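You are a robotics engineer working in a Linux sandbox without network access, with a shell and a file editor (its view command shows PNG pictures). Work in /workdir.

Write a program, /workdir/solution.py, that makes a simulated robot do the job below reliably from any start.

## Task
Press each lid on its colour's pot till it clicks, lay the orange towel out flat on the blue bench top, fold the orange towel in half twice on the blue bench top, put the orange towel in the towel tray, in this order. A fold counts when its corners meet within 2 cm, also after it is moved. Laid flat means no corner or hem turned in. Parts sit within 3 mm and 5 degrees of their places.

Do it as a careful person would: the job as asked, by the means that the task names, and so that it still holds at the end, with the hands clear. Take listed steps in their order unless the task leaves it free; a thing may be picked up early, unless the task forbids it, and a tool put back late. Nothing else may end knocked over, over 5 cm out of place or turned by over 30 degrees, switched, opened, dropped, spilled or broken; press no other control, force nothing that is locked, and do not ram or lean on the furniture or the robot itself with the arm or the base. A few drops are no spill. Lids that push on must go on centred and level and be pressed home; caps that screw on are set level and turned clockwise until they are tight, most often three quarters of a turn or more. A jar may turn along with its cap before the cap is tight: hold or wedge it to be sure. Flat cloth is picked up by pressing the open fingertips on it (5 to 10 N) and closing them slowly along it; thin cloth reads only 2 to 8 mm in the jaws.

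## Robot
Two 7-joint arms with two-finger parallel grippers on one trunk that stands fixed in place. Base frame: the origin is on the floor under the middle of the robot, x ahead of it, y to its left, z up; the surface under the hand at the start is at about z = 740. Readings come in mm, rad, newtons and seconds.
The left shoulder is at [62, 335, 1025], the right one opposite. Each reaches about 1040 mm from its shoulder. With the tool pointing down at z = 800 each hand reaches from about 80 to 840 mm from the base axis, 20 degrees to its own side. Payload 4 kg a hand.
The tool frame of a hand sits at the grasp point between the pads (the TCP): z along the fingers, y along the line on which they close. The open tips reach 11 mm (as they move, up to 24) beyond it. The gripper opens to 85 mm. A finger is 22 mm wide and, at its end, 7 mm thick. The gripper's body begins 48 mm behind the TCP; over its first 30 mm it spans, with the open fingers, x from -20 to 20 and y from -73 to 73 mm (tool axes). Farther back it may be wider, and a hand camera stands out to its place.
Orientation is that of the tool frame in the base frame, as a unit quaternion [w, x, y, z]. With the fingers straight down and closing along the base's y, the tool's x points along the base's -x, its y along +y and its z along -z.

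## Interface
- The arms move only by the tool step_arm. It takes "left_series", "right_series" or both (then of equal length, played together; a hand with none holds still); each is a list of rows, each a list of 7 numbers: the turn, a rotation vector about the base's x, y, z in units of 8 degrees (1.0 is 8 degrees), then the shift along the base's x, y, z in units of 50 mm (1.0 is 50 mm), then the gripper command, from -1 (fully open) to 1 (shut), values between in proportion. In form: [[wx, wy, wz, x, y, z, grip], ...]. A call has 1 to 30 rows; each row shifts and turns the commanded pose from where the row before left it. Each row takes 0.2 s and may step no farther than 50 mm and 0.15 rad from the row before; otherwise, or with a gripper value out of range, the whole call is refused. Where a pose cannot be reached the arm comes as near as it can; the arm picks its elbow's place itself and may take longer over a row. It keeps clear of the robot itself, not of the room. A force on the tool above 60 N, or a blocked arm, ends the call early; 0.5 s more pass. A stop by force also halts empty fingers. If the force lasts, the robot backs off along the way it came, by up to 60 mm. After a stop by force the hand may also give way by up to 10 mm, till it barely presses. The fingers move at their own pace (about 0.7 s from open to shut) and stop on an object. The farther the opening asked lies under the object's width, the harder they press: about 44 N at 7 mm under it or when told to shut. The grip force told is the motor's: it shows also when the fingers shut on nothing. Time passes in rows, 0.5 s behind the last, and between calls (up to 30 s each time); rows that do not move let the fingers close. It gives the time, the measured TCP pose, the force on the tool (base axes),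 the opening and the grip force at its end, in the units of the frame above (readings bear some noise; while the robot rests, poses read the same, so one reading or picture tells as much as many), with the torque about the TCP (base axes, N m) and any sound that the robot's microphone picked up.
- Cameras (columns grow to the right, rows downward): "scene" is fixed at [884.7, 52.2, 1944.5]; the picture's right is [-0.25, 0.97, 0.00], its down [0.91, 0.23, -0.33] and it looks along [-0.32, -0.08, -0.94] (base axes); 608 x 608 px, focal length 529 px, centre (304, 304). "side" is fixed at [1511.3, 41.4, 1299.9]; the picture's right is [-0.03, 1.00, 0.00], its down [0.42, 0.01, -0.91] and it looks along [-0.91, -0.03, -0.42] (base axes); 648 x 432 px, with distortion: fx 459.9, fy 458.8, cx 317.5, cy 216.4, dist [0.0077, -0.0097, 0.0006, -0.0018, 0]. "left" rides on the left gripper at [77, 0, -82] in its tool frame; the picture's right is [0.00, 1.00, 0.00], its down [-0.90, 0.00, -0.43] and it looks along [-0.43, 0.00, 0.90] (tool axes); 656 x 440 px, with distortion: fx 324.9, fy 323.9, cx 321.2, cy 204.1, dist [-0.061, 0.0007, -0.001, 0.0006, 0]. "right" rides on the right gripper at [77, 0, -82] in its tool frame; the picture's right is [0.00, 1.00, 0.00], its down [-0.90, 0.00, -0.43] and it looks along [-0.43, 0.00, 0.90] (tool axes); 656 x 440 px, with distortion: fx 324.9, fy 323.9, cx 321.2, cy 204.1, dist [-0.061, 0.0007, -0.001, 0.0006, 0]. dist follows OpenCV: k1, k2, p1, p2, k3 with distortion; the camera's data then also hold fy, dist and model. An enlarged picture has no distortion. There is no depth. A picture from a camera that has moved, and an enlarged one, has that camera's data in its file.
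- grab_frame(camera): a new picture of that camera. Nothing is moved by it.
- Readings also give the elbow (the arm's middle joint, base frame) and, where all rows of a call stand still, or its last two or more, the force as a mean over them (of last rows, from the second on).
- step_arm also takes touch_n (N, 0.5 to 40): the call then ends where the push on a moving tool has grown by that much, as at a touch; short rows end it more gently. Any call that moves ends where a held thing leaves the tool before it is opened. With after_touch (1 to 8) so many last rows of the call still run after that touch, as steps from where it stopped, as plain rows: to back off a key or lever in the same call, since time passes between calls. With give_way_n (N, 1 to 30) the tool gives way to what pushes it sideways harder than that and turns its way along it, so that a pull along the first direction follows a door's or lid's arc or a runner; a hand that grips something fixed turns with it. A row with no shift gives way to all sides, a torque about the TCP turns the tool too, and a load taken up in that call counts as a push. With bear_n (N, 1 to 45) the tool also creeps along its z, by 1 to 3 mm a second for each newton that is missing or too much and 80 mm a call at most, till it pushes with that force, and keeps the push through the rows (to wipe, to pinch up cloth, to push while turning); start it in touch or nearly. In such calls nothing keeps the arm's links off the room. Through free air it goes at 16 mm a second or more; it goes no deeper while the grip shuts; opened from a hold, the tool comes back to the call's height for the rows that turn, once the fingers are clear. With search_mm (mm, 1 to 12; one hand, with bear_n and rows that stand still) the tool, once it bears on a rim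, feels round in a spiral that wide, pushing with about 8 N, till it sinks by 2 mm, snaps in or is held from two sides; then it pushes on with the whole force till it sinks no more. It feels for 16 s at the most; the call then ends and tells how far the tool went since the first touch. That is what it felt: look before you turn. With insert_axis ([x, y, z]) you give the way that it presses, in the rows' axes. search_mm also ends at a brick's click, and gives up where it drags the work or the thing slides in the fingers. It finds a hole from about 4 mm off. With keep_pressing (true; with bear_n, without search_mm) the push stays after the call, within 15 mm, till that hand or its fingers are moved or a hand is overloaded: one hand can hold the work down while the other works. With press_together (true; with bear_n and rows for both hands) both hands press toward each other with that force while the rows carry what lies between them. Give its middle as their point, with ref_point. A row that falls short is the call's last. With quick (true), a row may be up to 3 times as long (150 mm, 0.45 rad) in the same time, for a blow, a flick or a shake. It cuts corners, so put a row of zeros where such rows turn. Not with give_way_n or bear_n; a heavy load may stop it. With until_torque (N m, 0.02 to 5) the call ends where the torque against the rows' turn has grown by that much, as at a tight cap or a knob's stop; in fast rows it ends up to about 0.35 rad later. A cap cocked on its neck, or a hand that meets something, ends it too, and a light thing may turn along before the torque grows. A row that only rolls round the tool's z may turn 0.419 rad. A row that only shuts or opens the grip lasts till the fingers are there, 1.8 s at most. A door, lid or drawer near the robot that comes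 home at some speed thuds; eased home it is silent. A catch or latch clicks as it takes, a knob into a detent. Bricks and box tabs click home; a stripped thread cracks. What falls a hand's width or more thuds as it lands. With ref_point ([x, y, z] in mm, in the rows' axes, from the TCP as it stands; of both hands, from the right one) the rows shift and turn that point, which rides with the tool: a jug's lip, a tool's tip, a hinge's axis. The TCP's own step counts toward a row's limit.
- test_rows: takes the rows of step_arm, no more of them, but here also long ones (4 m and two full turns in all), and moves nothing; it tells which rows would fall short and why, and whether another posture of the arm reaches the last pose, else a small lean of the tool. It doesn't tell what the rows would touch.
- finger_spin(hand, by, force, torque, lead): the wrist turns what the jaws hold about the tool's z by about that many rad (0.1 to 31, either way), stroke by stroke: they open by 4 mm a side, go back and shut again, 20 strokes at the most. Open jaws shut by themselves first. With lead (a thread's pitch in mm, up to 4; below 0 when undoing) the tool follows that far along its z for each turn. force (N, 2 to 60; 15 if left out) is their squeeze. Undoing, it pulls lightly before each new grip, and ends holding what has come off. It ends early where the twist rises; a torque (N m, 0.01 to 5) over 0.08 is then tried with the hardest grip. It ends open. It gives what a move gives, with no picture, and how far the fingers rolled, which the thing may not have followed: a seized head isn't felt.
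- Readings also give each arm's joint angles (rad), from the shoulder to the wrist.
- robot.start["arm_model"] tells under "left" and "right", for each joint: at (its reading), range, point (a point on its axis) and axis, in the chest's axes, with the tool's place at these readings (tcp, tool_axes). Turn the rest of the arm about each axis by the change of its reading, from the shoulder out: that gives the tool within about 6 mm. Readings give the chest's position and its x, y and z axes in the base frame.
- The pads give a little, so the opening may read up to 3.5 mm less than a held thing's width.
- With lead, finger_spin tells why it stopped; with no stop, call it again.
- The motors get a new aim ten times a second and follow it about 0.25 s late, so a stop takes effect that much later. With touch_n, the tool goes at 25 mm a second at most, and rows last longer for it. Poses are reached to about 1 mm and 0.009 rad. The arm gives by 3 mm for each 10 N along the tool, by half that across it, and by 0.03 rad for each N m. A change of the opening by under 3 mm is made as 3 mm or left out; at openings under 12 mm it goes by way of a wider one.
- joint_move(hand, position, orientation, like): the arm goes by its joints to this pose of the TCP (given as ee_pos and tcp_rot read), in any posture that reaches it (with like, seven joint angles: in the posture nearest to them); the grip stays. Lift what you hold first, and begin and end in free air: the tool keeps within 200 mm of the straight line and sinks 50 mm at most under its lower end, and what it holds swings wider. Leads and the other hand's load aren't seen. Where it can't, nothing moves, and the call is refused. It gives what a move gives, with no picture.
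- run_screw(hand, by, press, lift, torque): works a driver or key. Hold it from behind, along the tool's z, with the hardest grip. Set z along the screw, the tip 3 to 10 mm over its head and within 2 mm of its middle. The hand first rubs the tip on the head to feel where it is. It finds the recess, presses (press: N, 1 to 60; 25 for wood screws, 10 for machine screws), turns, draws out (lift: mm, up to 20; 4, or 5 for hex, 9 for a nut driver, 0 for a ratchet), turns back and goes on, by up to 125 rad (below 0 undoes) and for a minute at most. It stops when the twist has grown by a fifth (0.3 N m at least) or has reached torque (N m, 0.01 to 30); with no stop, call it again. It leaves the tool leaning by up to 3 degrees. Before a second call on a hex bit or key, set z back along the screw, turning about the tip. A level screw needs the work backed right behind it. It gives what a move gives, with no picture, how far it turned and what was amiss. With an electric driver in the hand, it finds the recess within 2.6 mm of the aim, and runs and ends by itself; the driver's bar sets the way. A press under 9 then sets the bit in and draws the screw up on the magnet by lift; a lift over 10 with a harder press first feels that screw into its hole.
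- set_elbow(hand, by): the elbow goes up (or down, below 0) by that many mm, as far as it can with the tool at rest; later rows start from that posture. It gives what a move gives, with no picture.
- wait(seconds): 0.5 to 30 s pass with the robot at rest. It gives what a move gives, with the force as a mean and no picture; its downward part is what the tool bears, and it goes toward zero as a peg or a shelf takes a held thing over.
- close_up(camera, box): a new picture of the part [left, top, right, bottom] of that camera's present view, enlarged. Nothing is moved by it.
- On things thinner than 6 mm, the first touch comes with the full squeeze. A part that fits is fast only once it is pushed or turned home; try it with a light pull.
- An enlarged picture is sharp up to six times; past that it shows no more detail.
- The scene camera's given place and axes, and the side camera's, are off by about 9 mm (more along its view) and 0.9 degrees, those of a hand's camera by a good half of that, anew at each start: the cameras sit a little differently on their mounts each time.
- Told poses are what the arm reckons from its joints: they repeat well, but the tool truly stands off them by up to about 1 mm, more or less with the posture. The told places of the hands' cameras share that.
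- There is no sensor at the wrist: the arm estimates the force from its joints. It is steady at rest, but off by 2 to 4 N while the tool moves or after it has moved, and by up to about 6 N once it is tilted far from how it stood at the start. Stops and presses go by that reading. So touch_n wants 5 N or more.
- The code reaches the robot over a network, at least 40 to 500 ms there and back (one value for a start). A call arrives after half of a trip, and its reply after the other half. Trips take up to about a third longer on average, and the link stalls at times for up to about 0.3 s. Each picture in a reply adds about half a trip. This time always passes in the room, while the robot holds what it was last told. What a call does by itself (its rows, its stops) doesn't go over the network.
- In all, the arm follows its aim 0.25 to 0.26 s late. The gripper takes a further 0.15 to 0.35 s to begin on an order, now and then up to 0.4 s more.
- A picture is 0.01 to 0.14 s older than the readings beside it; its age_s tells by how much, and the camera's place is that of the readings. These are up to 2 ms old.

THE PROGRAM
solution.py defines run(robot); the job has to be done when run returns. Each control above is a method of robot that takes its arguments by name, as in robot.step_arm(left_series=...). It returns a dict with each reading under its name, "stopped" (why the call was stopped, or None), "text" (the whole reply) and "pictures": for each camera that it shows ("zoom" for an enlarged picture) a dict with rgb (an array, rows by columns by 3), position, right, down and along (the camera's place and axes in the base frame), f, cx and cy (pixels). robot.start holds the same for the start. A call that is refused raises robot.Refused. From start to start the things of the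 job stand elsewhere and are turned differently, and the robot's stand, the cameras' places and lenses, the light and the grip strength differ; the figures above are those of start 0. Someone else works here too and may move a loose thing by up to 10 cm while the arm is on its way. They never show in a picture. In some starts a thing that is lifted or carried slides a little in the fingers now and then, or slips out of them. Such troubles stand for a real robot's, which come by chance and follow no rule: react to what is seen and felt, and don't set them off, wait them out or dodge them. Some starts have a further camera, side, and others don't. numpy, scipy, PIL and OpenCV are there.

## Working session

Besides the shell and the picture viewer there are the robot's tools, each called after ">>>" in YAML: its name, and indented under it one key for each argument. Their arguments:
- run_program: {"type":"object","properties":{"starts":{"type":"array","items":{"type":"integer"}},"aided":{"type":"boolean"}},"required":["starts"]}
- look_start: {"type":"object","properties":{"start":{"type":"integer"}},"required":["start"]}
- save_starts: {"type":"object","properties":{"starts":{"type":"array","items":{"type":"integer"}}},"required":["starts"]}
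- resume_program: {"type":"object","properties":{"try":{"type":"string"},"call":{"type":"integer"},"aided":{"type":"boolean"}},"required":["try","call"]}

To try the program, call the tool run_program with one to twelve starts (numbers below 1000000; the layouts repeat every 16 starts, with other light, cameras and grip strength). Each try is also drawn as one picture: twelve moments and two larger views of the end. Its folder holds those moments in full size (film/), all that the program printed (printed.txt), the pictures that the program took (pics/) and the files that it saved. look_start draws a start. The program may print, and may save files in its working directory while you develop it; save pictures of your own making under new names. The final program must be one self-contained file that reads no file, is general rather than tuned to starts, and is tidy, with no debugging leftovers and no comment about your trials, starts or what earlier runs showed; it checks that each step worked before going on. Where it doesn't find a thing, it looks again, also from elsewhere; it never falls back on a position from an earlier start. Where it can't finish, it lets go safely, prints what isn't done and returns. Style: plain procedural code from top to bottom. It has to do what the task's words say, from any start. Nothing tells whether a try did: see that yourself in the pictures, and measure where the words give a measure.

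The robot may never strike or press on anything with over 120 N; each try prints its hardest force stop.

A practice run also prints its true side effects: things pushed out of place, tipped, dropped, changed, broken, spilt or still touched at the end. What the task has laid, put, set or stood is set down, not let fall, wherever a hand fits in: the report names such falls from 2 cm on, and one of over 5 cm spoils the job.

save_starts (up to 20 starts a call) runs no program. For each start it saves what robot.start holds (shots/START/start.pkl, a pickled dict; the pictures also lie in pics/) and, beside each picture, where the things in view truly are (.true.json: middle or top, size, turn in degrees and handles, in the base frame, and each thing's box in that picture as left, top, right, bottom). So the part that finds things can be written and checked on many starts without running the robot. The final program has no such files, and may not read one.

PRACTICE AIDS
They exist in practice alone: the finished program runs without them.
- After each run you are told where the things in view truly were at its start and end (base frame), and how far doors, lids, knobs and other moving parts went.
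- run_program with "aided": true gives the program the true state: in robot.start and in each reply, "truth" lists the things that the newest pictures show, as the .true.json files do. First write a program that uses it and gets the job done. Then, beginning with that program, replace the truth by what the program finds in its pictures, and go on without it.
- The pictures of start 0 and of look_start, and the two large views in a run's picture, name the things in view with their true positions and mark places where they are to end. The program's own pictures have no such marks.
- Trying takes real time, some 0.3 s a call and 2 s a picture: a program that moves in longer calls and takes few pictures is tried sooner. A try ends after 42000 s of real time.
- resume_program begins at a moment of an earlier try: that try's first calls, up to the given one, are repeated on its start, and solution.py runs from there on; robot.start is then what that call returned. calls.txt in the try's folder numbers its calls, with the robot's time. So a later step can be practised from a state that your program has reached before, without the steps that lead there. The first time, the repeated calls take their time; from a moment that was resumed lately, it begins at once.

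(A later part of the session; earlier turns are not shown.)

View /workdir/v/a.png

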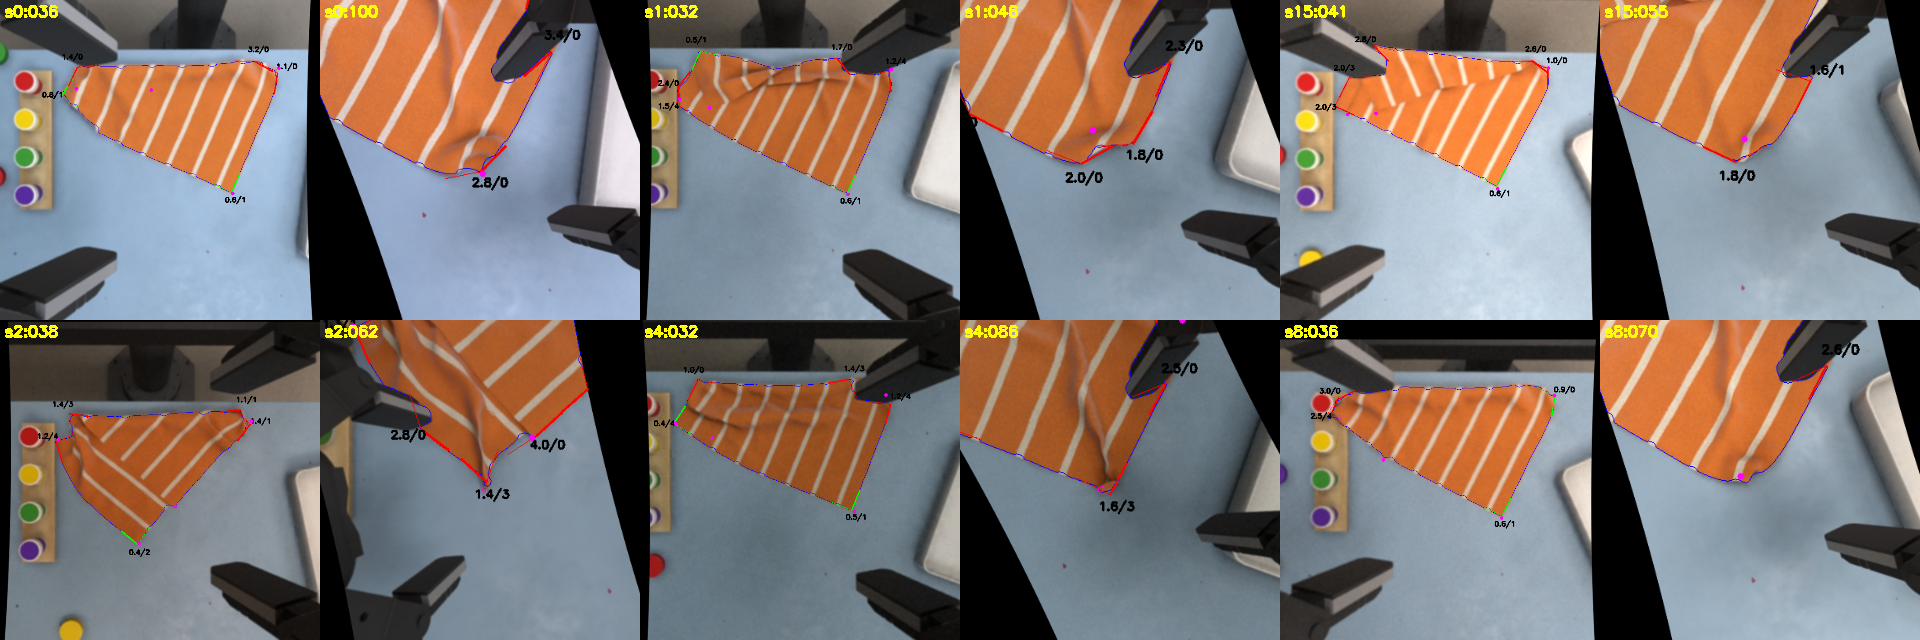

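```bash
cd /workdir && ls && cat build.py && cat src/00* src/10_motion.py src/20_seeing.py 2>/dev/null
```

```text
build.py
dev
pics
runs
shots
solution.py
src
start0
v
"""build.py [final] [runfile]: joins src/*.py into solution.py"""
import sys,glob,re
final='final' in sys.argv
alt=[a for a in sys.argv[1:] if a.endswith('.py')]
files=sorted(glob.glob('/workdir/src/[0-9]*.py'))
text=''.join(open(f).read() for f in files)+''.join('\n\n'+open(f).read() for f in alt)
if final: text=''.join(l for l in text.splitlines(True) if not l.rstrip().endswith('#dev'))
else: text=text.replace('import cv2\n',"import sys; sys.path.insert(0,'/workdir/dev')\nfrom tracer import Trace\nnote=lambda *a:None\nimport cv2\n",1)
open('/workdir/solution.py','w').write(text)
compile(text,'solution.py','exec'); print(len(text.splitlines()),'lines')
"""Caps the four paint pots, then spreads the towel, folds it twice and lays it in the tray.

Lengths are in mm and angles in degrees, in the base frame. A pose of a hand is an array of seven:
the place of its TCP (3), the lean of its fingers toward x and y (2), its yaw and its opening.
"""
import cv2
import numpy as np
from scipy.optimize import least_squares
from scipy.spatial.transform import Rotation

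HANDS = ("left", "right")
SIDE = {"left": 1, "right": -1}
OTHER = {"left": "right", "right": "left"}
SHOULDER = {"left": np.array([62.0, 335.0, 1025.0]), "right": np.array([62.0, -335.0, 1025.0])}
UPPER_ARM, FOREARM, HAND_LENGTH = 421.0, 314.0, 310.0
FINGERS_DOWN = np.diag([-1.0, 1.0, -1.0])
CAMERA_PLACE = np.array([77.0, 0.0, -82.0])
SIGHT_LINE = np.array([-0.391, 0.0, 0.921])   # through a hand camera's picture, a little above its middle
UP = np.array([0.0, 0.0, 1.0])
BENCH = 740.0
OPEN = 85.0

state = {}   # the robot, its latest reply, and what has been found out about the room
aim = {}     # the pose that each hand was last brought to
mount = {}   # how each hand camera sits off its told place: a shift and a turn in tool axes


class Trouble(Exception):
    """The job cannot go on."""


# ---------------------------------------------------------------- geometry

def length(vector):
    return float(np.linalg.norm(vector))


def unit(vector):
    return np.asarray(vector, float) / max(length(vector), 1e-9)


def heading(angle):
    return np.array([np.cos(np.radians(angle)), np.sin(np.radians(angle))])


def angle_of(vector):
    return float(np.degrees(np.arctan2(vector[1], vector[0])))


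def wrap(angle, period=360):
    return (angle + period / 2) % period - period / 2


def bearing(hand, place):
    """The direction from the hand's shoulder to a place."""
    return angle_of(np.asarray(place)[:2] - SHOULDER[hand][:2])


def pose(place, z, yaw, opening, lean=(0, 0)):
    return np.array([place[0], place[1], z, lean[0], lean[1], yaw, opening], float)


def shifted(old, shift=(0, 0, 0), opening=None):
    new = old.copy()
    new[:len(shift)] += shift
    if opening is not None:
        new[6] = opening
    return new


def tool_axes(at):
    lean = Rotation.from_rotvec([at[4], -at[3], 0], degrees=True)
    return (lean * Rotation.from_euler("z", at[5], degrees=True)).as_matrix() @ FINGERS_DOWN


def tip_reach(opening):
    """How far the fingertips stand beyond the TCP."""
    return np.sqrt(57.15 ** 2 - (opening / 2 - 6) ** 2) - 32.85


def within_reach(hand, at):
    """Whether the arm gets there with its elbow up, neither stretched out nor too bent at the wrist."""
    fingers = tool_axes(at)[:, 2]
    wrist = at[:3] - HAND_LENGTH * fingers - SHOULDER[hand]
    far = length(wrist)
    if not 230 < far < 712:
        return False
    bend = np.arccos((FOREARM ** 2 + far ** 2 - UPPER_ARM ** 2) / (2 * FOREARM * far))
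    rise = np.arctan2(wrist[2], length(wrist[:2])) - bend
    forearm = np.append(unit(wrist[:2]) * np.cos(rise), np.sin(rise))
    return forearm @ fingers > np.cos(np.radians(103))


def leant_out(hand, at):
    """The pose with its fingers leant away from the shoulder as far as reaching it takes."""
    outward = heading(bearing(hand, at))
    for lean in range(0, 80, 2):
        new = shifted(at, [0, 0, 0, *(lean * outward)])
        if within_reach(hand, new):
            return new
    return at


def easy_yaw(hand, place, closing):
    """Of the two yaws that close the fingers along a direction, the one that turns the wrist less."""
    middle = bearing(hand, place) + 180
    return middle + wrap(angle_of(closing) - 90 - middle, 180)


# ---------------------------------------------------------------- motion

def reading(hand, name):
    return np.array(state["reply"][hand + "_" + name], float)


def measured_axes(hand):
    return Rotation.from_quat(np.roll(reading(hand, "tcp_rot"), -1)).as_matrix()


def adopt_measured_pose(hand):
    axes = measured_axes(hand)
    lean = unit(axes[:2, 2]) * np.degrees(np.arccos(np.clip(-axes[2, 2], -1, 1)))
    upright = Rotation.from_rotvec([-lean[1], lean[0], 0], degrees=True).as_matrix() @ axes
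    yaw = aim[hand][5] + wrap(angle_of(-upright[:, 0]) - aim[hand][5])
    aim[hand] = np.array([*reading(hand, "ee_pos"), *lean, yaw, aim[hand][6]])


def row_between(old, new):
    turn = Rotation.from_matrix(tool_axes(new) @ tool_axes(old).T).as_rotvec(degrees=True)
    grip = np.clip(1 - 2 * new[6] / OPEN, -1, 1)
    return [float(value) for value in (*(turn / 8), *((new[:3] - old[:3]) / 50), grip)]


def move(*legs, step=45.0, **options):
    """Moves through the legs and tells whether the end was reached.

    A leg is a dict of poses by hand. It may also set its own "step" a row, or its least number of "rows".
    """
    hands = [hand for hand in HANDS if any(hand in leg for leg in legs)]
    track = [{hand: aim[hand] for hand in hands}]
    for leg in legs:
        start = track[-1]
        change = {hand: leg.get(hand, start[hand]) - start[hand] for hand in hands}
        rows = max(max(length(way[:3]) / leg.get("step", step), (length(way[3:5]) + abs(way[5])) / 8)
                   for way in change.values())
        rows = max(leg.get("rows", 1), int(np.ceil(rows - 1e-6)))
        for row in range(1, rows + 1):
            track.append({hand: shifted(start[hand], way[:6] * row / rows, start[hand][6] + way[6])
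                          for hand, way in change.items()})
    state["told"] = ""
    for first in range(0, len(track) - 1, 30):
        part = track[first:first + 31]
        series = {hand + "_series": [row_between(old[hand], new[hand]) for old, new in zip(part, part[1:])]
                  for hand in hands}
        state["reply"] = state["robot"].step_arm(**series, **options)
        state["told"] += state["reply"]["text"]
        aim.update(part[-1])
        cut_short = bool(state["reply"]["stopped"]) or "out of reach" in state["reply"]["text"]
        if cut_short:
            break
    for hand in hands:
        adopt_measured_pose(hand)
    return not cut_short


def set_opening(hands, opening):
    move({hand: shifted(aim[hand], opening=opening) for hand in hands})


def swing_to(hand, at):
    """Goes to a pose in free air by the joints, which also brings the elbow up."""
    posture = [-np.radians(bearing(hand, at)), 0.45, 0.0, 1.5, 0.0, 1.2, 0.0]
    orientation = np.roll(Rotation.from_matrix(tool_axes(at)).as_quat(), 1)
    try:
        state["reply"] = state["robot"].joint_move(
            hand=hand, position=at[:3].tolist(), orientation=orientation.tolist(), like=posture)
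    except state["robot"].Refused:
        return False
    aim[hand] = shifted(at, opening=aim[hand][6])
    adopt_measured_pose(hand)
    return length(aim[hand][:3] - at[:3]) < 10


def travel(hand, to, height=870.0):
    """Takes an empty hand to a pose, crossing the bench at a safe height."""
    def raised(at):
        return leant_out(hand, shifted(at, [0, 0, max(0.0, height - at[2])]))

    legs = [{hand: raised(aim[hand])}] if aim[hand][2] < height - 1 else []
    legs += [{hand: raised(to)}] if to[2] < height - 1 else []
    if move(*legs, {hand: to}):
        return True
    move({hand: shifted(aim[hand], [0, 0, max(0.0, 930 - aim[hand][2])])})
    above = raised(shifted(to, [0, 0, max(0.0, 930 - to[2])]))
    return swing_to(hand, above) and move({hand: to})


def rest_pose(hand):
    place = SHOULDER[hand][:2] + [330, SIDE[hand] * 220]
    return pose(place, 1000, bearing(hand, place) + 180, OPEN)


def park(hand):
    travel(hand, rest_pose(hand))


def take_over(robot):
    """Starts both arms off from their resting places with the elbows up."""
    state.clear()
    state.update(robot=robot, reply=robot.start, told="")
    for hand in HANDS:
        aim[hand] = pose((0, 0), 0, 180, OPEN)
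        mount[hand] = np.zeros(6)
        adopt_measured_pose(hand)
    for hand in HANDS:
        if not swing_to(hand, rest_pose(hand)):
            park(hand)


# ---------------------------------------------------------------- seeing

def view_pose(hand, target, distance, turn=0.0):
    """The pose whose camera looks at a point from that distance, as steeply as the arm's reach lets it."""
    outward = bearing(hand, target)
    for extra in range(0, 60, 3):
        lean = 23 * heading(outward + turn) + extra * heading(outward)
        at = pose((0, 0), 0, outward + 180 + turn, OPEN, lean)
        at[:3] = target - tool_axes(at) @ (CAMERA_PLACE + distance * SIGHT_LINE)
        if within_reach(hand, at):
            break
    return at


def snap(hand):
    """A picture from the hand's camera, with the camera's place and axes put right."""
    move({hand: aim[hand]})
    picture = state["robot"].grab_frame(camera=hand)["pictures"][hand]
    tool = measured_axes(hand)
    told_axes = np.column_stack([picture["right"], picture["down"], picture["along"]])
    smooth = cv2.GaussianBlur(picture["rgb"], (0, 0), 0.8).astype(np.float32) / 255
    return {
        "hand": hand, "tool": tool, "rgb": smooth, "hsv": cv2.cvtColor(smooth, cv2.COLOR_RGB2HSV),
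        "place": np.array(picture["position"]) + tool @ mount[hand][:3],
        "axes": Rotation.from_rotvec(tool @ mount[hand][3:]).as_matrix() @ told_axes,
        "lens": np.array([[picture["f"], 0, picture["cx"]],
                          [0, picture.get("fy", picture["f"]), picture["cy"]], [0, 0, 1]], float),
        "distortion": np.array(picture.get("dist", np.zeros(5)), float)}


def look(hand, place, z, distance, turn=0.0):
    travel(hand, view_pose(hand, np.array([place[0], place[1], z]), distance, turn))
    return snap(hand)


def on_level(view, pixels, z):
    """Where the rays through these pixels meet the level z."""
    flat = cv2.undistortPoints(np.reshape(pixels, (-1, 1, 2)).astype(float), view["lens"], view["distortion"])
    rays = np.column_stack([flat[:, 0], np.ones(len(flat))]) @ view["axes"].T
    return view["place"][:2] + rays[:, :2] * (z - view["place"][2]) / np.minimum(rays[:, 2:], -0.05)


def to_pixels(view, points):
    local = (np.reshape(points, (-1, 3)) - view["place"]) @ view["axes"]
    flat = local[:, :2] / np.maximum(local[:, 2:], 1.0)
    square = np.minimum((flat ** 2).sum(1, keepdims=True), 3.0)
    k1, k2, p1, p2, k3 = view["distortion"]
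    bent = flat * (1 + square * (k1 + square * (k2 + square * k3)) + 2 * flat @ [[p2], [p1]]) + square * [p2, p1]
    return bent * np.diag(view["lens"])[:2] + view["lens"][:2, 2]


def sample(view, image, points):
    """The values of an image of this view at some points of the room."""
    columns, rows = np.round(to_pixels(view, points)).astype(int).T
    return image[rows.clip(0, image.shape[0] - 1), columns.clip(0, image.shape[1] - 1)]


def outlines(mask, least_area):
    found = cv2.findContours(mask.astype(np.uint8), cv2.RETR_EXTERNAL, cv2.CHAIN_APPROX_NONE)[0]
    return [outline[:, 0] for outline in found if cv2.contourArea(outline) > least_area]


def tinted(hsv, hue, spread, least_saturation):
    return (np.abs(wrap(hsv[..., 0] - hue)) < spread) & (hsv[..., 1] > least_saturation) & (hsv[..., 2] > 0.1)


def fit_circle(points):
    """Centre, radius and scatter of the circle through some points."""
    middle = points.mean(0)
    offsets = points - middle
    terms = np.column_stack([2 * offsets, np.ones(len(points))])
    centre = middle + np.linalg.lstsq(terms, (offsets ** 2).sum(1), rcond=None)[0][:2]
    radii = np.linalg.norm(points - centre, axis=1)
    return centre, radii.mean(), radii.std()
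```

```bash
cd /workdir && cat src/30_lids.py src/40_towelsight.py
```

```text
# ---------------------------------------------------------------- pots and lids

PAINTS = {"red": (1, 10, 0.42), "yellow": (50, 12, 0.55), "green": (110, 30, 0.35), "purple": (270, 28, 0.35)}
POT_TOP, PAINT_RADIUS = BENCH + 46, 17.9
LID_MIDDLE, LID_RADIUS = BENCH + 6, 24.5
POT_SIDE_SPOTS = [(480, -420), (720, -420), (420, -620), (650, -620), (450, -220), (720, -220)]


def discs(view, colour, z, radius, tolerance):
    """Centres of the round patches of a colour that would have about that radius at the level z."""
    mask = tinted(view["hsv"], *PAINTS[colour]).astype(np.uint8)
    centres = []
    for outline in outlines(cv2.morphologyEx(mask, cv2.MORPH_OPEN, np.ones((3, 3))), 120):
        centre, size, scatter = fit_circle(on_level(view, outline, z))
        if abs(size / radius - 1) < tolerance and scatter < 0.055 * radius:
            centres.append(centre)
    return centres


def colour_at(view, colour, place, z):
    """Whether a lid's colour shows all round a place, as it does when the lid lies there."""
    ring = [np.append(place + 17 * heading(angle), z) for angle in range(0, 360, 30)]
    return sample(view, tinted(view["hsv"], *PAINTS[colour][:2], 0.2), ring).mean() > 0.8


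def nearest(places, to, within):
    close = [place for place in places if length(place - to) < within]
    return min(close, key=lambda place: length(place - to)) if close else None


def note_lids(view):
    """Remembers the lids that lie on the bench in this view; gives those seen."""
    seen = {}
    for colour in PAINTS:
        for centre in discs(view, colour, LID_MIDDLE, LID_RADIUS + 0.7, 0.09):
            if all(length(centre - pot) > 45 for pot in state["pots"].values()):
                seen[colour] = centre
    state["lids"].update(seen)
    return seen


def find_pots():
    pots = state["pots"]
    for turn in (0, 70, -70):
        for spot in POT_SIDE_SPOTS:
            view = look("right", spot, POT_TOP, 420, turn)
            for colour in PAINTS:
                for centre in discs(view, colour, POT_TOP, PAINT_RADIUS, 0.13):
                    pots.setdefault(colour, centre)
            if len(pots) == len(PAINTS):
                return
    raise Trouble("not all pots were found")


def calibrate(hand, viewpoints):
    """Finds how a hand's camera sits on its mount by looking at the open pots from several sides.

    The right hand also measures where the pots stand; the left one takes their places as given.
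    """
    colours = list(PAINTS)
    pots = np.array([state["pots"][colour] for colour in colours])
    sightings = []
    for count, (offset, distance, turn) in enumerate(viewpoints, 1):
        view = look(hand, pots.mean(0) + offset, POT_TOP, distance, turn)
        for index, colour in enumerate(colours):
            centre = nearest(discs(view, colour, POT_TOP, PAINT_RADIUS, 0.15), pots[index], 35)
            if centre is not None:
                sightings.append((index, view, np.append(centre, POT_TOP) - view["place"]))
        if count >= 5 and len(sightings) >= 16:
            break
    if len(sightings) < 6:
        raise Trouble(f"the {hand} camera does not see the pots")

    def misfit(guess):
        misses = [guess[:3] / 20, guess[3:6] * 40, guess[6:] * (0.001 if hand == "right" else 10)]
        for index, view, ray in sightings:
            place = view["place"] + view["tool"] @ guess[:3]
            ray = Rotation.from_rotvec(view["tool"] @ guess[3:6]).apply(ray)
            hit = place + ray * (POT_TOP - place[2]) / ray[2]
            misses.append(hit[:2] - pots[index] - guess[6:].reshape(-1, 2)[index])
        return np.concatenate(misses)

    best = least_squares(misfit, np.zeros(6 + pots.size), x_scale="jac", loss="soft_l1").x
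    note('calib', hand, len(sightings), np.round(best[:3], 1), np.round(np.degrees(best[3:6]), 2), 'rms', misfit(best)[14:].std().round(2), np.round(pots + best[6:].reshape(-1, 2), 1).tolist())  #dev
    mount[hand] = best[:6]
    state["pots"] = dict(zip(colours, pots + best[6:].reshape(-1, 2)))


def survey():
    state.update(pots={}, lids={})
    find_pots()
    calibrate("right", [((0, -70), 190, -90), ((0, 40), 260, -80), ((0, 0), 380, 0), ((0, -40), 230, 90),
                        ((0, 70), 190, 80), ((70, 0), 220, 40), ((-70, 0), 220, -40)])
    for spot in POT_SIDE_SPOTS[:2]:
        note_lids(look("right", spot, BENCH, 430))
    park("right")
    move({"right": shifted(aim["right"], [-100, -60, 0])})
    calibrate("left", [((0, 0), 330, 0), ((0, 20), 230, -50), ((0, 0), 280, 60), ((-40, 30), 200, 10),
                       ((60, 30), 260, -20), ((0, 60), 300, 30), ((-60, 0), 320, -60)])
    park("left")


def find_lid(colour):
    """Looks round until the lid is seen on the bench: where it lay last, then all over this side."""
    spots = [state["lids"].pop(colour)] if colour in state["lids"] else []
    for turn in (0, 70, -70):
        for spot in spots + POT_SIDE_SPOTS:
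            if colour in note_lids(look("right", spot, BENCH, 430, turn)):
                return
    raise Trouble(f"the {colour} lid was not found")


def lid_grip(colour):
    """The pose that takes a lid by its rim with the most room for the fingers.

    A far lid is reached by leaning about the closing line, which keeps it level between the pads.
    """
    lid = state["lids"][colour]
    pots = np.array(list(state["pots"].values()))
    middle, along = pots.mean(0), np.linalg.svd(pots - pots.mean(0))[2][0]
    rack = [(middle + along * way, 32, 42) for way in np.arange(-140, 141, 20)]
    others = [(place, LID_RADIUS, 42) for name, place in state["lids"].items() if name != colour]
    obstacles = rack + others + [(pot, LID_RADIUS + 8, 68) for pot in pots]
    choices = []
    for turn in range(-90, 91, 10):
        yaw = bearing("right", lid) + 180 + turn
        closing, across = heading(yaw + 90), heading(yaw + 180)
        room = min(length(np.maximum(np.abs([(place - lid) @ closing, (place - lid) @ across]) - [span, 11], 0))
                   - radius for place, radius, span in obstacles)
        for lean in range(0, 46, 3):
            at = pose(lid, BENCH + 2.5 + 11 * np.sin(np.radians(lean)), yaw, 64, lean * across)
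            at[:3] -= tool_axes(at)[:, 2] * tip_reach(2 * LID_RADIUS)
            if within_reach("right", at) and within_reach("right", shifted(at, [0, 0, 90])):
                choices.append((min(room, 15) - 0.3 * lean - 0.02 * abs(turn), at))
                break
    if not choices:
        raise Trouble(f"the {colour} lid is out of reach")
    return max(choices, key=lambda choice: choice[0])[1]


def holds_lid():
    return abs(reading("right", "gripper_width") - 2 * LID_RADIUS + 1) < 4


def pick_lid(colour):
    """Takes a lid off the bench; gives the pose it was taken in, or None."""
    if colour not in state["lids"]:
        find_lid(colour)
    for _ in range(4):
        expected = state["lids"][colour]
        travel("right", shifted(lid_grip(colour), [0, 0, 90], OPEN))
        if colour not in note_lids(snap("right")):
            if not any(colour in note_lids(look("right", expected, BENCH, 240, turn)) for turn in (60, -60)):
                find_lid(colour)
        if length(state["lids"][colour] - expected) > 15:
            continue
        grip = lid_grip(colour)
        note('lid', colour, np.round(state['lids'][colour], 1), np.round(grip, 1))  #dev
        travel("right", shifted(grip, [0, 0, 24]), height=grip[2] + 70)
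        if colour_at(snap("right"), colour, state["lids"][colour], BENCH + 12):
            break
    else:
        return None
    move({"right": grip}, step=5, touch_n=7)
    if reading("right", "ee_pos")[2] < grip[2] + 4:
        set_opening(["right"], 0)
        if holds_lid():
            return grip
        set_opening(["right"], grip[6])
    move({"right": shifted(aim["right"], [0, 0, 90])})
    return None


def heard_click():
    return any("heard" in line and ("snap" in line or "click" in line) for line in state["told"].splitlines())


def press_down(most, stroke):
    """Pushes down in short strokes till there is a click or that many newtons; tells whether it clicked."""
    for _ in range(8):
        if heard_click() or reading("right", "ft_force")[2] > most:
            break
        if not move({"right": shifted(aim["right"], [0, 0, -stroke])}, step=stroke / 2):
            break
    return heard_click()


def set_lid_on(colour, grip):
    """Carries the held lid to its pot and seats it; gives None if it was lost, else whether it clicked."""
    lid, pot = state["lids"].pop(colour), state["pots"][colour]
    turn = wrap(bearing("right", pot) - bearing("right", lid))
    spin = Rotation.from_euler("z", turn, degrees=True).as_matrix()[:2, :2]
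    seat = pose(pot + spin @ (grip[:2] - lid), grip[2] + POT_TOP - BENCH, grip[5] + turn, 0, spin @ grip[3:5])
    lifted = shifted(aim["right"], [0, 0, POT_TOP - BENCH + 12])
    aside = shifted(seat, [*(45 * heading(seat[5])), 14])
    clicked = None
    if move({"right": lifted}, {"right": aside}, step=30) and holds_lid():
        seen = nearest(discs(snap("right"), colour, POT_TOP, PAINT_RADIUS, 0.1), pot, 120)
        note('pot', colour, np.round(pot, 1), seen)  #dev
        if seen is not None and length(seen - pot) > 3:
            seat = shifted(seat, seen - pot)
            state["pots"][colour] = seen
        if move({"right": shifted(seat, [0, 0, 12])}, {"right": shifted(seat, [0, 0, 3])}, step=15) and holds_lid():
            move({"right": shifted(seat, [0, 0, -12])}, step=2, touch_n=6)
            clicked = press_down(9, 2.5)
    set_opening(["right"], grip[6])
    move({"right": shifted(aim["right"], [0, 0, 45])})
    return clicked


def press_lid_home(colour):
    """Presses the middle of a seated lid with the shut fingertips; tells whether it clicked."""
    pot = state["pots"][colour]
    on_top = pose(pot, POT_TOP + 5 + tip_reach(0), bearing("right", pot) + 180, 0)
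    if not travel("right", shifted(on_top, [0, 0, 30]), height=on_top[2] + 30):
        return False
    set_opening(["right"], 0)
    move({"right": shifted(on_top, [0, 0, 8])}, step=15)
    move({"right": shifted(on_top, [0, 0, -3])}, step=3, touch_n=6)
    clicked = press_down(44, 3.5)
    move({"right": shifted(on_top, [0, 0, 60])})
    return clicked


def cap_pot(colour):
    for _ in range(5):
        grip = pick_lid(colour)
        clicked = None if grip is None else set_lid_on(colour, grip)
        if clicked is not None and (clicked or press_lid_home(colour)):
            return
    raise Trouble(f"the {colour} lid did not click onto its pot")


def cap_pots():
    for colour in PAINTS:
        cap_pot(colour)
    park("right")


# ---------------------------------------------------------------- seeing the towel

TOWEL_LENGTH, TOWEL_WIDTH = 400.0, 300.0
PLAN_ORIGIN, PLAN_SHAPE = np.array([150, -650]), (900, 1350)


def disc_kernel(radius):
    return cv2.getStructuringElement(cv2.MORPH_ELLIPSE, (2 * radius + 1, 2 * radius + 1))


def plan_of(view, z=BENCH + 2):
    """The view redrawn from straight above at 1 mm a cell, rows along x and columns along y."""
    rows, columns = (size // 5 for size in PLAN_SHAPE)
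    cells = np.stack(np.mgrid[:rows, :columns], -1) * 5 + 2 + PLAN_ORIGIN
    pixels = to_pixels(view, np.dstack([cells, np.full((rows, columns), z)])).reshape(rows, columns, 2)
    pixels = cv2.resize(pixels.astype(np.float32), PLAN_SHAPE[::-1])
    rgb = cv2.remap(view["rgb"], pixels, None, cv2.INTER_LINEAR)
    hsv = cv2.cvtColor(rgb, cv2.COLOR_RGB2HSV)
    orange = cv2.morphologyEx(tinted(hsv, 19, 10, 0.45).astype(np.uint8), cv2.MORPH_OPEN, disc_kernel(1))
    cloth = cv2.morphologyEx(orange, cv2.MORPH_CLOSE, disc_kernel(9))
    cloth = cv2.morphologyEx(cloth, cv2.MORPH_OPEN, disc_kernel(3))
    outline = max(outlines(cloth, 2500), key=cv2.contourArea, default=np.zeros((0, 2)))
    return {"rgb": rgb, "orange": orange > 0, "cloth": cloth > 0, "outline": outline[:, ::-1] + PLAN_ORIGIN * 1.0,
            "bench": tinted(hsv, 210, 45, 0.04) & (hsv[..., 2] > 0.25)}


def share(plan, layer, places):
    """The part of some places at which a layer of the plan is set."""
    rows, columns = np.round(np.reshape(places, (-1, 2)) - PLAN_ORIGIN).astype(int).T
    return plan[layer][rows.clip(0, PLAN_SHAPE[0] - 1), columns.clip(0, PLAN_SHAPE[1] - 1)].mean()


def patch(origin, first, first_steps, second, second_steps):
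    return [origin + a * first + b * second for a in first_steps for b in second_steps]


def evenly_spaced(outline):
    closed = np.vstack([outline, outline[:1]])
    closed[1:-1] = (closed[:-2] + closed[1:-1] + closed[2:]) / 3
    run = np.append(0, np.cumsum(np.linalg.norm(np.diff(closed, axis=0), axis=1)))
    return np.column_stack([np.interp(np.arange(0, run[-1]), run, closed[:, axis]) for axis in (0, 1)])


def fit_line(points):
    """A point on the line, its direction from the first point to the last, and the scatter about it."""
    middle = points.mean(0)
    along, across = np.linalg.svd(points - middle, full_matrices=False)[2]
    return middle, along * np.sign(along @ (points[-1] - points[0])), np.std(points @ across)


def stripe_mismatch(plan, tip, hem, side):
    """Near 0 where a corner is plain along that hem and then shows one stripe running with it."""
    profile = np.array([share(plan, "orange", patch(tip, hem, range(7, 45, 2), side, [way])) for way in range(70)])
    stripe = 18 + np.argmin(profile[18:56])
    return profile[stripe] + 1 - profile[5:stripe - 10].mean()


def corners_of(plan):
    """The points that stick out of the towel's outline, those most like a corner of its own first.

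    Each has its tip, the directions of its hem and side, and a flaw: under 1 for a corner that is square,
    has straight edges, lies clear on the bench and shows the first stripe along its hem.
    """
    if len(plan["outline"]) == 0:
        return []
    points = evenly_spaced(plan["outline"])
    before, after = np.roll(points, 28, 0), np.roll(points, -28, 0)
    bulge = np.linalg.norm(points - (before + after) / 2, axis=1)
    corners = []
    for index in np.argsort(-bulge):
        if bulge[index] < 9:
            break
        nearby = np.take(bulge, range(index - 20, index + 21), mode="wrap")
        if bulge[index] < nearby.max() or not share(plan, "cloth", (before[index] + after[index]) / 2):
            continue
        (start, first, wobble), (end, second, waver) = (
            fit_line(np.take(points, index + way * np.arange(7, 52), 0, mode="wrap")) for way in (1, -1))
        skew = abs(np.degrees(np.arccos(np.clip(first @ second, -1, 1))) - 90)
        tip = points[index]
        if skew < 40:
            tip = start + first * np.linalg.solve(np.column_stack([first, -second]), end - start)[0]
        mismatch, hem, side = min(((stripe_mismatch(plan, tip, hem, side), hem, side)
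                                   for hem, side in ((first, second), (second, first))), key=lambda fit: fit[0])
        around = patch(tip, hem, range(0, 41, 8), side, [-8]) + patch(tip, side, range(0, 41, 8), hem, [-8])
        flaws = [skew / 20, max(wobble, waver) / 2.2, length(tip - points[index]) / 9, mismatch / 0.5,
                 (1 - share(plan, "bench", around)) / 0.4]
        corners.append({"tip": tip if length(tip - points[index]) < 9 else points[index], "hem": hem, "side": side,
                        "inward": unit(hem + side), "flaw": max(flaws)})
        corners[-1]['flaws'] = np.round(flaws, 2)  #dev
    return sorted(corners, key=lambda corner: corner["flaw"])
```

```bash
cd /workdir && cat src/50_spread.py src/90_run.py dev/common.py; ls dev runs
```

```text
# ---------------------------------------------------------------- handling the towel

PINCH_OPENING, PINCH_DEPTH = 38.0, 24.0   # the jaws' middle goes that far in from a corner's tip
HANGING = 520.0                           # from this height the towel hangs clear of the bench


class Lost(Exception):
    """The towel is not in the fingers that should hold it."""


def cross(first, second):
    return first[0] * second[1] - first[1] * second[0]


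def thickness(hand):
    return float(reading(hand, "gripper_width"))


def tips_pose(place, height, yaw, opening, lean):
    """The pose that has its fingertips over a place, their lowest edge that high above the bench."""
    at = pose(place, BENCH + height + 11 * np.sin(np.radians(length(lean))), yaw, opening, lean)
    return shifted(at, -tool_axes(at)[:, 2] * tip_reach(opening))


def pinch_pose(hand, place, inward, height, opening=PINCH_OPENING):
    """A pose that closes along `inward` with both fingertips level, or as near that as the reach allows."""
    outward = bearing(hand, place)
    wanted = wrap(angle_of(inward) + 180 + 90 * SIDE[hand] - outward - 180)
    if abs(wanted) > 135:
        wanted = wrap(wanted + 180)
    for swivel in (0, 15, 30, 45, 60, 75, 90):
        turn = wanted - np.sign(wrap(wanted, 180)) * min(swivel, abs(wrap(wanted, 180)))
        across = heading(outward + wrap(turn, 180))
        for lean in range(0, 25 + swivel // 3, 2):
            at = tips_pose(place, height, outward + 180 + turn, opening, lean * across)
            if within_reach(hand, at) and within_reach(hand, shifted(at, [0, 0, 40])):
                return at
    raise Lost


def pinch(hand, place, inward, height=3.0):
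    """Presses the open fingertips on the cloth, closes them and tells whether cloth came between them."""
    at = pinch_pose(hand, place, inward, height)
    if not travel(hand, shifted(at, [0, 0, 40]), height=at[2] + 90):
        return False
    move({hand: shifted(at, [0, 0, 12])}, {hand: at, "step": 6})
    at = aim[hand]
    move({hand: at, "rows": 2}, {hand: shifted(at, opening=at[6] / 2)}, {hand: shifted(at, opening=0)}, bear_n=7)
    state["twist"][hand] = angle_of(inward) - aim[hand][5]
    note('pinched', hand, np.round(place), thickness(hand))  #dev
    if thickness(hand) < 0.8:
        let_go([hand])
        return False
    return True


def pinch_corner(hand, corner, height=3.0):
    return pinch(hand, corner["tip"] + PINCH_DEPTH * corner["inward"], corner["inward"], height)


def let_go(hands, opening=60.0):
    set_opening(hands, opening)
    move({hand: leant_out(hand, shifted(aim[hand], [0, 0, np.clip(870 - aim[hand][2], 0, 70)])) for hand in hands},
         step=20)


def holding(hand, place, height, inward):
    """The pose that holds the pinched cloth over a place, leading away from the fingers along `inward`."""
    outward = bearing(hand, place)
    yaw = outward + 180 + np.clip(wrap(angle_of(inward) - state["twist"][hand] - outward - 180), -140, 140)
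    for lean in range(0, 72, 2):
        at = tips_pose(place, height, yaw, 0, lean * heading(outward))
        if within_reach(hand, at):
            break
    return at


def carry(*legs, step=45.0):
    """Moves hands that hold the towel, and makes sure that they still do."""
    arrived = move(*legs, step=step)
    if not arrived or any(thickness(hand) < 0.8 for hand in HANDS if any(hand in leg for leg in legs)):
        raise Lost


def both_holding(x, height, span, inward_x):
    """Both hands side by side over the middle of the free strip of bench."""
    return {hand: holding(hand, (x, state["middle"] + SIDE[hand] * span / 2), height, (inward_x, -SIDE[hand]))
            for hand in HANDS}


# ---------------------------------------------------------------- laying it out flat

def examine(hand, corner):
    """Looks straight down on a point of the outline from close by; gives it as seen from there, or None."""
    turn = wrap(pinch_pose(hand, corner["tip"], corner["inward"], 0)[5] - bearing(hand, corner["tip"]) - 180)
    plan = plan_of(look(hand, corner["tip"] + 10 * corner["inward"], BENCH, 250, np.clip(turn, -90, 90)))
    close = [other for other in corners_of(plan) if length(other["tip"] - corner["tip"]) < 35]
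    note('examine', hand, np.round(corner['tip']), [(np.round(c['tip']), c['flaws']) for c in close])  #dev
    return close[0] if close else None


def overview(hand="left"):
    """A plan of the whole towel, wherever it lies."""
    middle = np.array([state["near"] + 230, state["middle"]])
    for shift in ((0, 0), (0, 200), (0, -200), (200, 0), (0, 400), (0, -400)):
        place = middle + shift
        for _ in range(3):
            eye = "left" if place[1] > -60 else "right"
            park_if_near(OTHER[eye])
            plan = plan_of(look(eye, place, BENCH, 520, -SIDE[eye] * 90 - bearing(eye, place)))
            if len(plan["outline"]) == 0:
                break
            seen = (plan["outline"].min(0) + plan["outline"].max(0)) / 2
            if abs(seen[1] - place[1]) < 30 and abs(seen[0] - place[0]) < 110:
                break
            place = seen
        if len(plan["outline"]):
            return plan
    raise Trouble("the towel was not found")


def park_if_near(hand):
    if length(aim[hand][:3] - rest_pose(hand)[:3]) > 30:
        park(hand)


def take_hold(plan):
    """Pinches the towel at its best corner, or at whatever sticks out; gives the hand and the corner."""
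    for corner in corners_of(plan)[:4]:
        hand = "left" if corner["inward"][1] < 0 else "right"
        park_if_near(OTHER[hand])
        corner = examine(hand, corner)
        if corner and pinch_corner(hand, corner, 3.0 if corner["flaw"] < 1 else 25.0):
            return hand, corner
    raise Lost


def hanging_pose(hand):
    return holding(hand, (state["near"] + 210, state["middle"] - SIDE[hand] * 130), HANGING, (0, -SIDE[hand]))


def take_lowest_corner(hand):
    """Hangs the towel from a hand, trails its lowest corner out on the bench, and pinches it with the other."""
    other, x = OTHER[hand], state["near"] + 210
    rise = leant_out(hand, shifted(aim[hand], [0, 0, max(0.0, 930 - aim[hand][2])]))
    park_if_near(other)
    carry({hand: rise}, {hand: hanging_pose(hand)}, {"rows": 3})
    carry({hand: holding(hand, (x, state["middle"] + SIDE[hand] * 210), 215, (0, -SIDE[hand]))}, step=30)
    expected = np.array([x, state["middle"] - SIDE[hand] * 110])
    plan = plan_of(look(other, expected, BENCH, 400, SIDE[hand] * 90 - bearing(other, expected)))
    trailing = [corner for corner in corners_of(plan) if SIDE[hand] * (corner["tip"][1] - expected[1]) < 130
                and SIDE[hand] * corner["inward"][1] > -0.2]
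    note('trailing', [(np.round(c['tip']), c['flaws']) for c in trailing])  #dev
    trailing.sort(key=lambda corner: 60 * min(max(corner["flaw"], 1), 2) + SIDE[hand] * corner["tip"][1])
    for corner in trailing[:2]:
        corner = examine(other, corner)
        if corner and pinch_corner(other, corner, 3.0 if corner["flaw"] < 1 else 15.0):
            return corner
    return None


def take_hem(newest, corner):
    """From a hold on two opposite corners, lays the towel down as a triangle and moves one hand to its peak.

    The peak on top shares a hem with one of the held corners, and that one is kept. Gives the hand that
    keeps its hold, and whether the other has got the peak.
    """
    keeper = newest if SIDE[newest] * cross(corner["inward"], corner["hem"]) > 0 else OTHER[newest]
    free, near = OTHER[keeper], state["near"]
    carry(both_holding(near + 280, 300, 360, 0))
    carry(both_holding(near + 390, 300, 405, 0), {"rows": 2}, step=30)
    side_view()  #dev
    carry(both_holding(near + 330, 220, 405, 0), both_holding(near + 70, 75, 405, 0), step=28)
    let_go([free])
    expected = np.array([near + 280, state["middle"] + SIDE[keeper] * 70])
    peaks = [peak for peak in corners_of(plan_of(look(free, expected, BENCH, 380)))
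             if length(peak["tip"] - expected) < 110 and peak["flaw"] < 1.6]
    note('peaks', keeper, np.round(expected), [(np.round(c['tip']), c['flaws']) for c in peaks])  #dev
    for peak in peaks:
        to_keeper = aim[keeper][:2] - peak["tip"]
        if peak["hem"] @ unit(to_keeper) > 0.85 and length(to_keeper) < TOWEL_WIDTH + 10:
            peak = examine(free, peak)
            if peak and peak["flaw"] < 1.3 and pinch_corner(free, peak):
                return keeper, True
    return keeper, False


def lay_from_hem():
    """Hangs the towel from its hem before the bench and draws it over the edge onto the top."""
    near, span = state["near"], 250.0
    carry({hand: leant_out(hand, shifted(aim[hand], [0, 0, 60])) for hand in HANDS},
          both_holding(near + 150, 300, span - 25, -1), both_holding(near + 100, 440, span - 10, -1))
    for s_ in (span, span + 8, span + 16): carry(both_holding(near + 100, 440, s_, -1), {"rows": 3}); note('span', s_)  #dev
    side_view()  #dev
    carry(both_holding(near - 35, 430, span, -1), both_holding(near - 35, 320, span, -1), step=30)
    end = {hand: shifted(pinch_pose(hand, (near + 403, state["middle"] + SIDE[hand] * span / 2),
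                                    (-1, -SIDE[hand]), 5, 0.0)) for hand in HANDS}
    carry(both_holding(near + 140, 200, span, -1), both_holding(near + 330, 45, span, -1), end, step=25)
    let_go(HANDS)


def flat_corners(plan):
    """The four corners in turn if the towel lies flat and open, else None."""
    corners = [corner["tip"] for corner in corners_of(plan) if corner["flaw"] < 1.3]
    note('flat?', [(np.round(c['tip']), c['flaws']) for c in corners_of(plan)])  #dev
    if len(corners) != 4:
        return None
    middle = np.mean(corners, 0)
    corners = np.array(sorted(corners, key=lambda tip: angle_of(tip - middle)))
    sides = np.sort(np.linalg.norm(corners - np.roll(corners, 1, 0), axis=1))
    area = cv2.contourArea(plan["outline"].astype(np.float32)) / (TOWEL_LENGTH * TOWEL_WIDTH)
    note('sides', np.round(sides), 'area', round(area, 3))  #dev
    full_size = np.all(np.abs(sides - np.repeat([TOWEL_WIDTH, TOWEL_LENGTH], 2)) < 14)
    return corners if full_size and area > 0.95 else None


def spread_once(plan):
    hand, held = take_hold(plan)
    for _ in range(5):
        corner = take_lowest_corner(hand)
        if corner is None:
            continue
        newest = OTHER[hand]
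        if held["flaw"] < 1 and corner["flaw"] < 1:
            keeper, got_peak = take_hem(newest, corner)
            if got_peak:
                return lay_from_hem()
            hand, held = keeper, corner if keeper == newest else held
        else:
            carry(both_holding(state["near"] + 210, 380, 330, 0))
            let_go([hand])
            hand, held = newest, corner
    raise Lost


def put_down():
    """Lowers whatever the hands still hold onto the free strip of bench and lets go of it."""
    holders = [hand for hand in HANDS if aim[hand][6] == 0 and thickness(hand) >= 0.8]
    if len(holders) == 2:
        move(both_holding(state["near"] + 330, 330, 200, 0))
    for hand in HANDS:
        if hand not in holders[:1]:
            let_go([hand])
            park(hand)
    for hand in holders[:1]:
        inward = (0, -SIDE[hand])
        move({hand: holding(hand, (state["near"] + 400, state["middle"]), 420, inward)},
             {hand: holding(hand, (state["near"] + 110, state["middle"]), 40, inward), "step": 30})
        let_go([hand])


def spread_towel():
    """Gives the corners of the towel once it lies flat."""
    state["twist"] = {}
    for _ in range(3):
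        plan = overview()
        corners = flat_corners(plan)
        if corners is not None:
            return corners
        try:
            spread_once(plan)
        except Lost:
            note('LOST')  #dev
            put_down()
    raise Trouble("the towel was not laid out flat")


def run(robot):
    robot = Trace(robot); globals()['note'] = robot.note  #dev
    take_over(robot)
    survey()
    cap_pots()
def side_view():
    state["robot"].grab_frame(camera="side")
def truth(name):
    for t in state['reply'].get('truth',[]):
        if t['name']==name: return t
def own(): return np.array(truth('orange towel')['own_corners'])
def dev_zone():
    import os,json,glob
    n=int(os.getcwd().split('start')[-1]); state['n']=n; T={}
    for f in sorted(glob.glob(f'/workdir/shots/{n%16}/pics/*.true.json')):
        d=json.load(open(f)); T.update({t['name']:t for t in (d if isinstance(d,list) else d['things'])})
    b=T['blue bench top']['top']; t=T['tray']; a=np.radians(t['yaw'])
    edge=t['top'][1]-120*abs(np.sin(a))-150*abs(np.cos(a))
    state['near']=b[0]-350; state['middle']=(edge+b[1]-270)/2; state['T']=T; state['twist']={}
def dev_start(robot,resume=False):
    import pickle
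    robot = Trace(robot); globals()['note'] = robot.note
    if resume:
        state.update(robot=robot,reply=robot.start,told='')
        for h in HANDS:
            aim[h]=pose((0,0),0,bearing(h,reading(h,'ee_pos'))+180,0 if thickness(h)<12 else thickness(h)); adopt_measured_pose(h)
    else: take_over(robot)
    dev_zone(); M=pickle.load(open('/workdir/dev/mounts.pkl','rb'))
    if state['n'] in M: mount.update(M[state['n']])
    else: survey()
dev:
__pycache__
brief.py
calib.pkl
calib.py
calib2.py
common.py
exp1.py
exp2.py
lib.py
mounts.pkl
sheet.py
show.py
tracer.py
viz.py

runs:
003_start0
004_start0
005_start0
005_start10
005_start5
006_start0
006_start1
006_start10
006_start12
006_start13
006_start14
006_start2
006_start4
006_start5
006_start6
006_start7
006_start9
007_start0
007_start1
007_start10
007_start13
007_start15
007_start2
007_start3
007_start4
007_start7
007_start8
008_start0
008_start1
008_start10
008_start12
008_start13
008_start15
008_start2
008_start3
008_start4
008_start5
008_start6
008_start8
009_start0
009_start1
009_start15
009_start2
009_start4
009_start8
```

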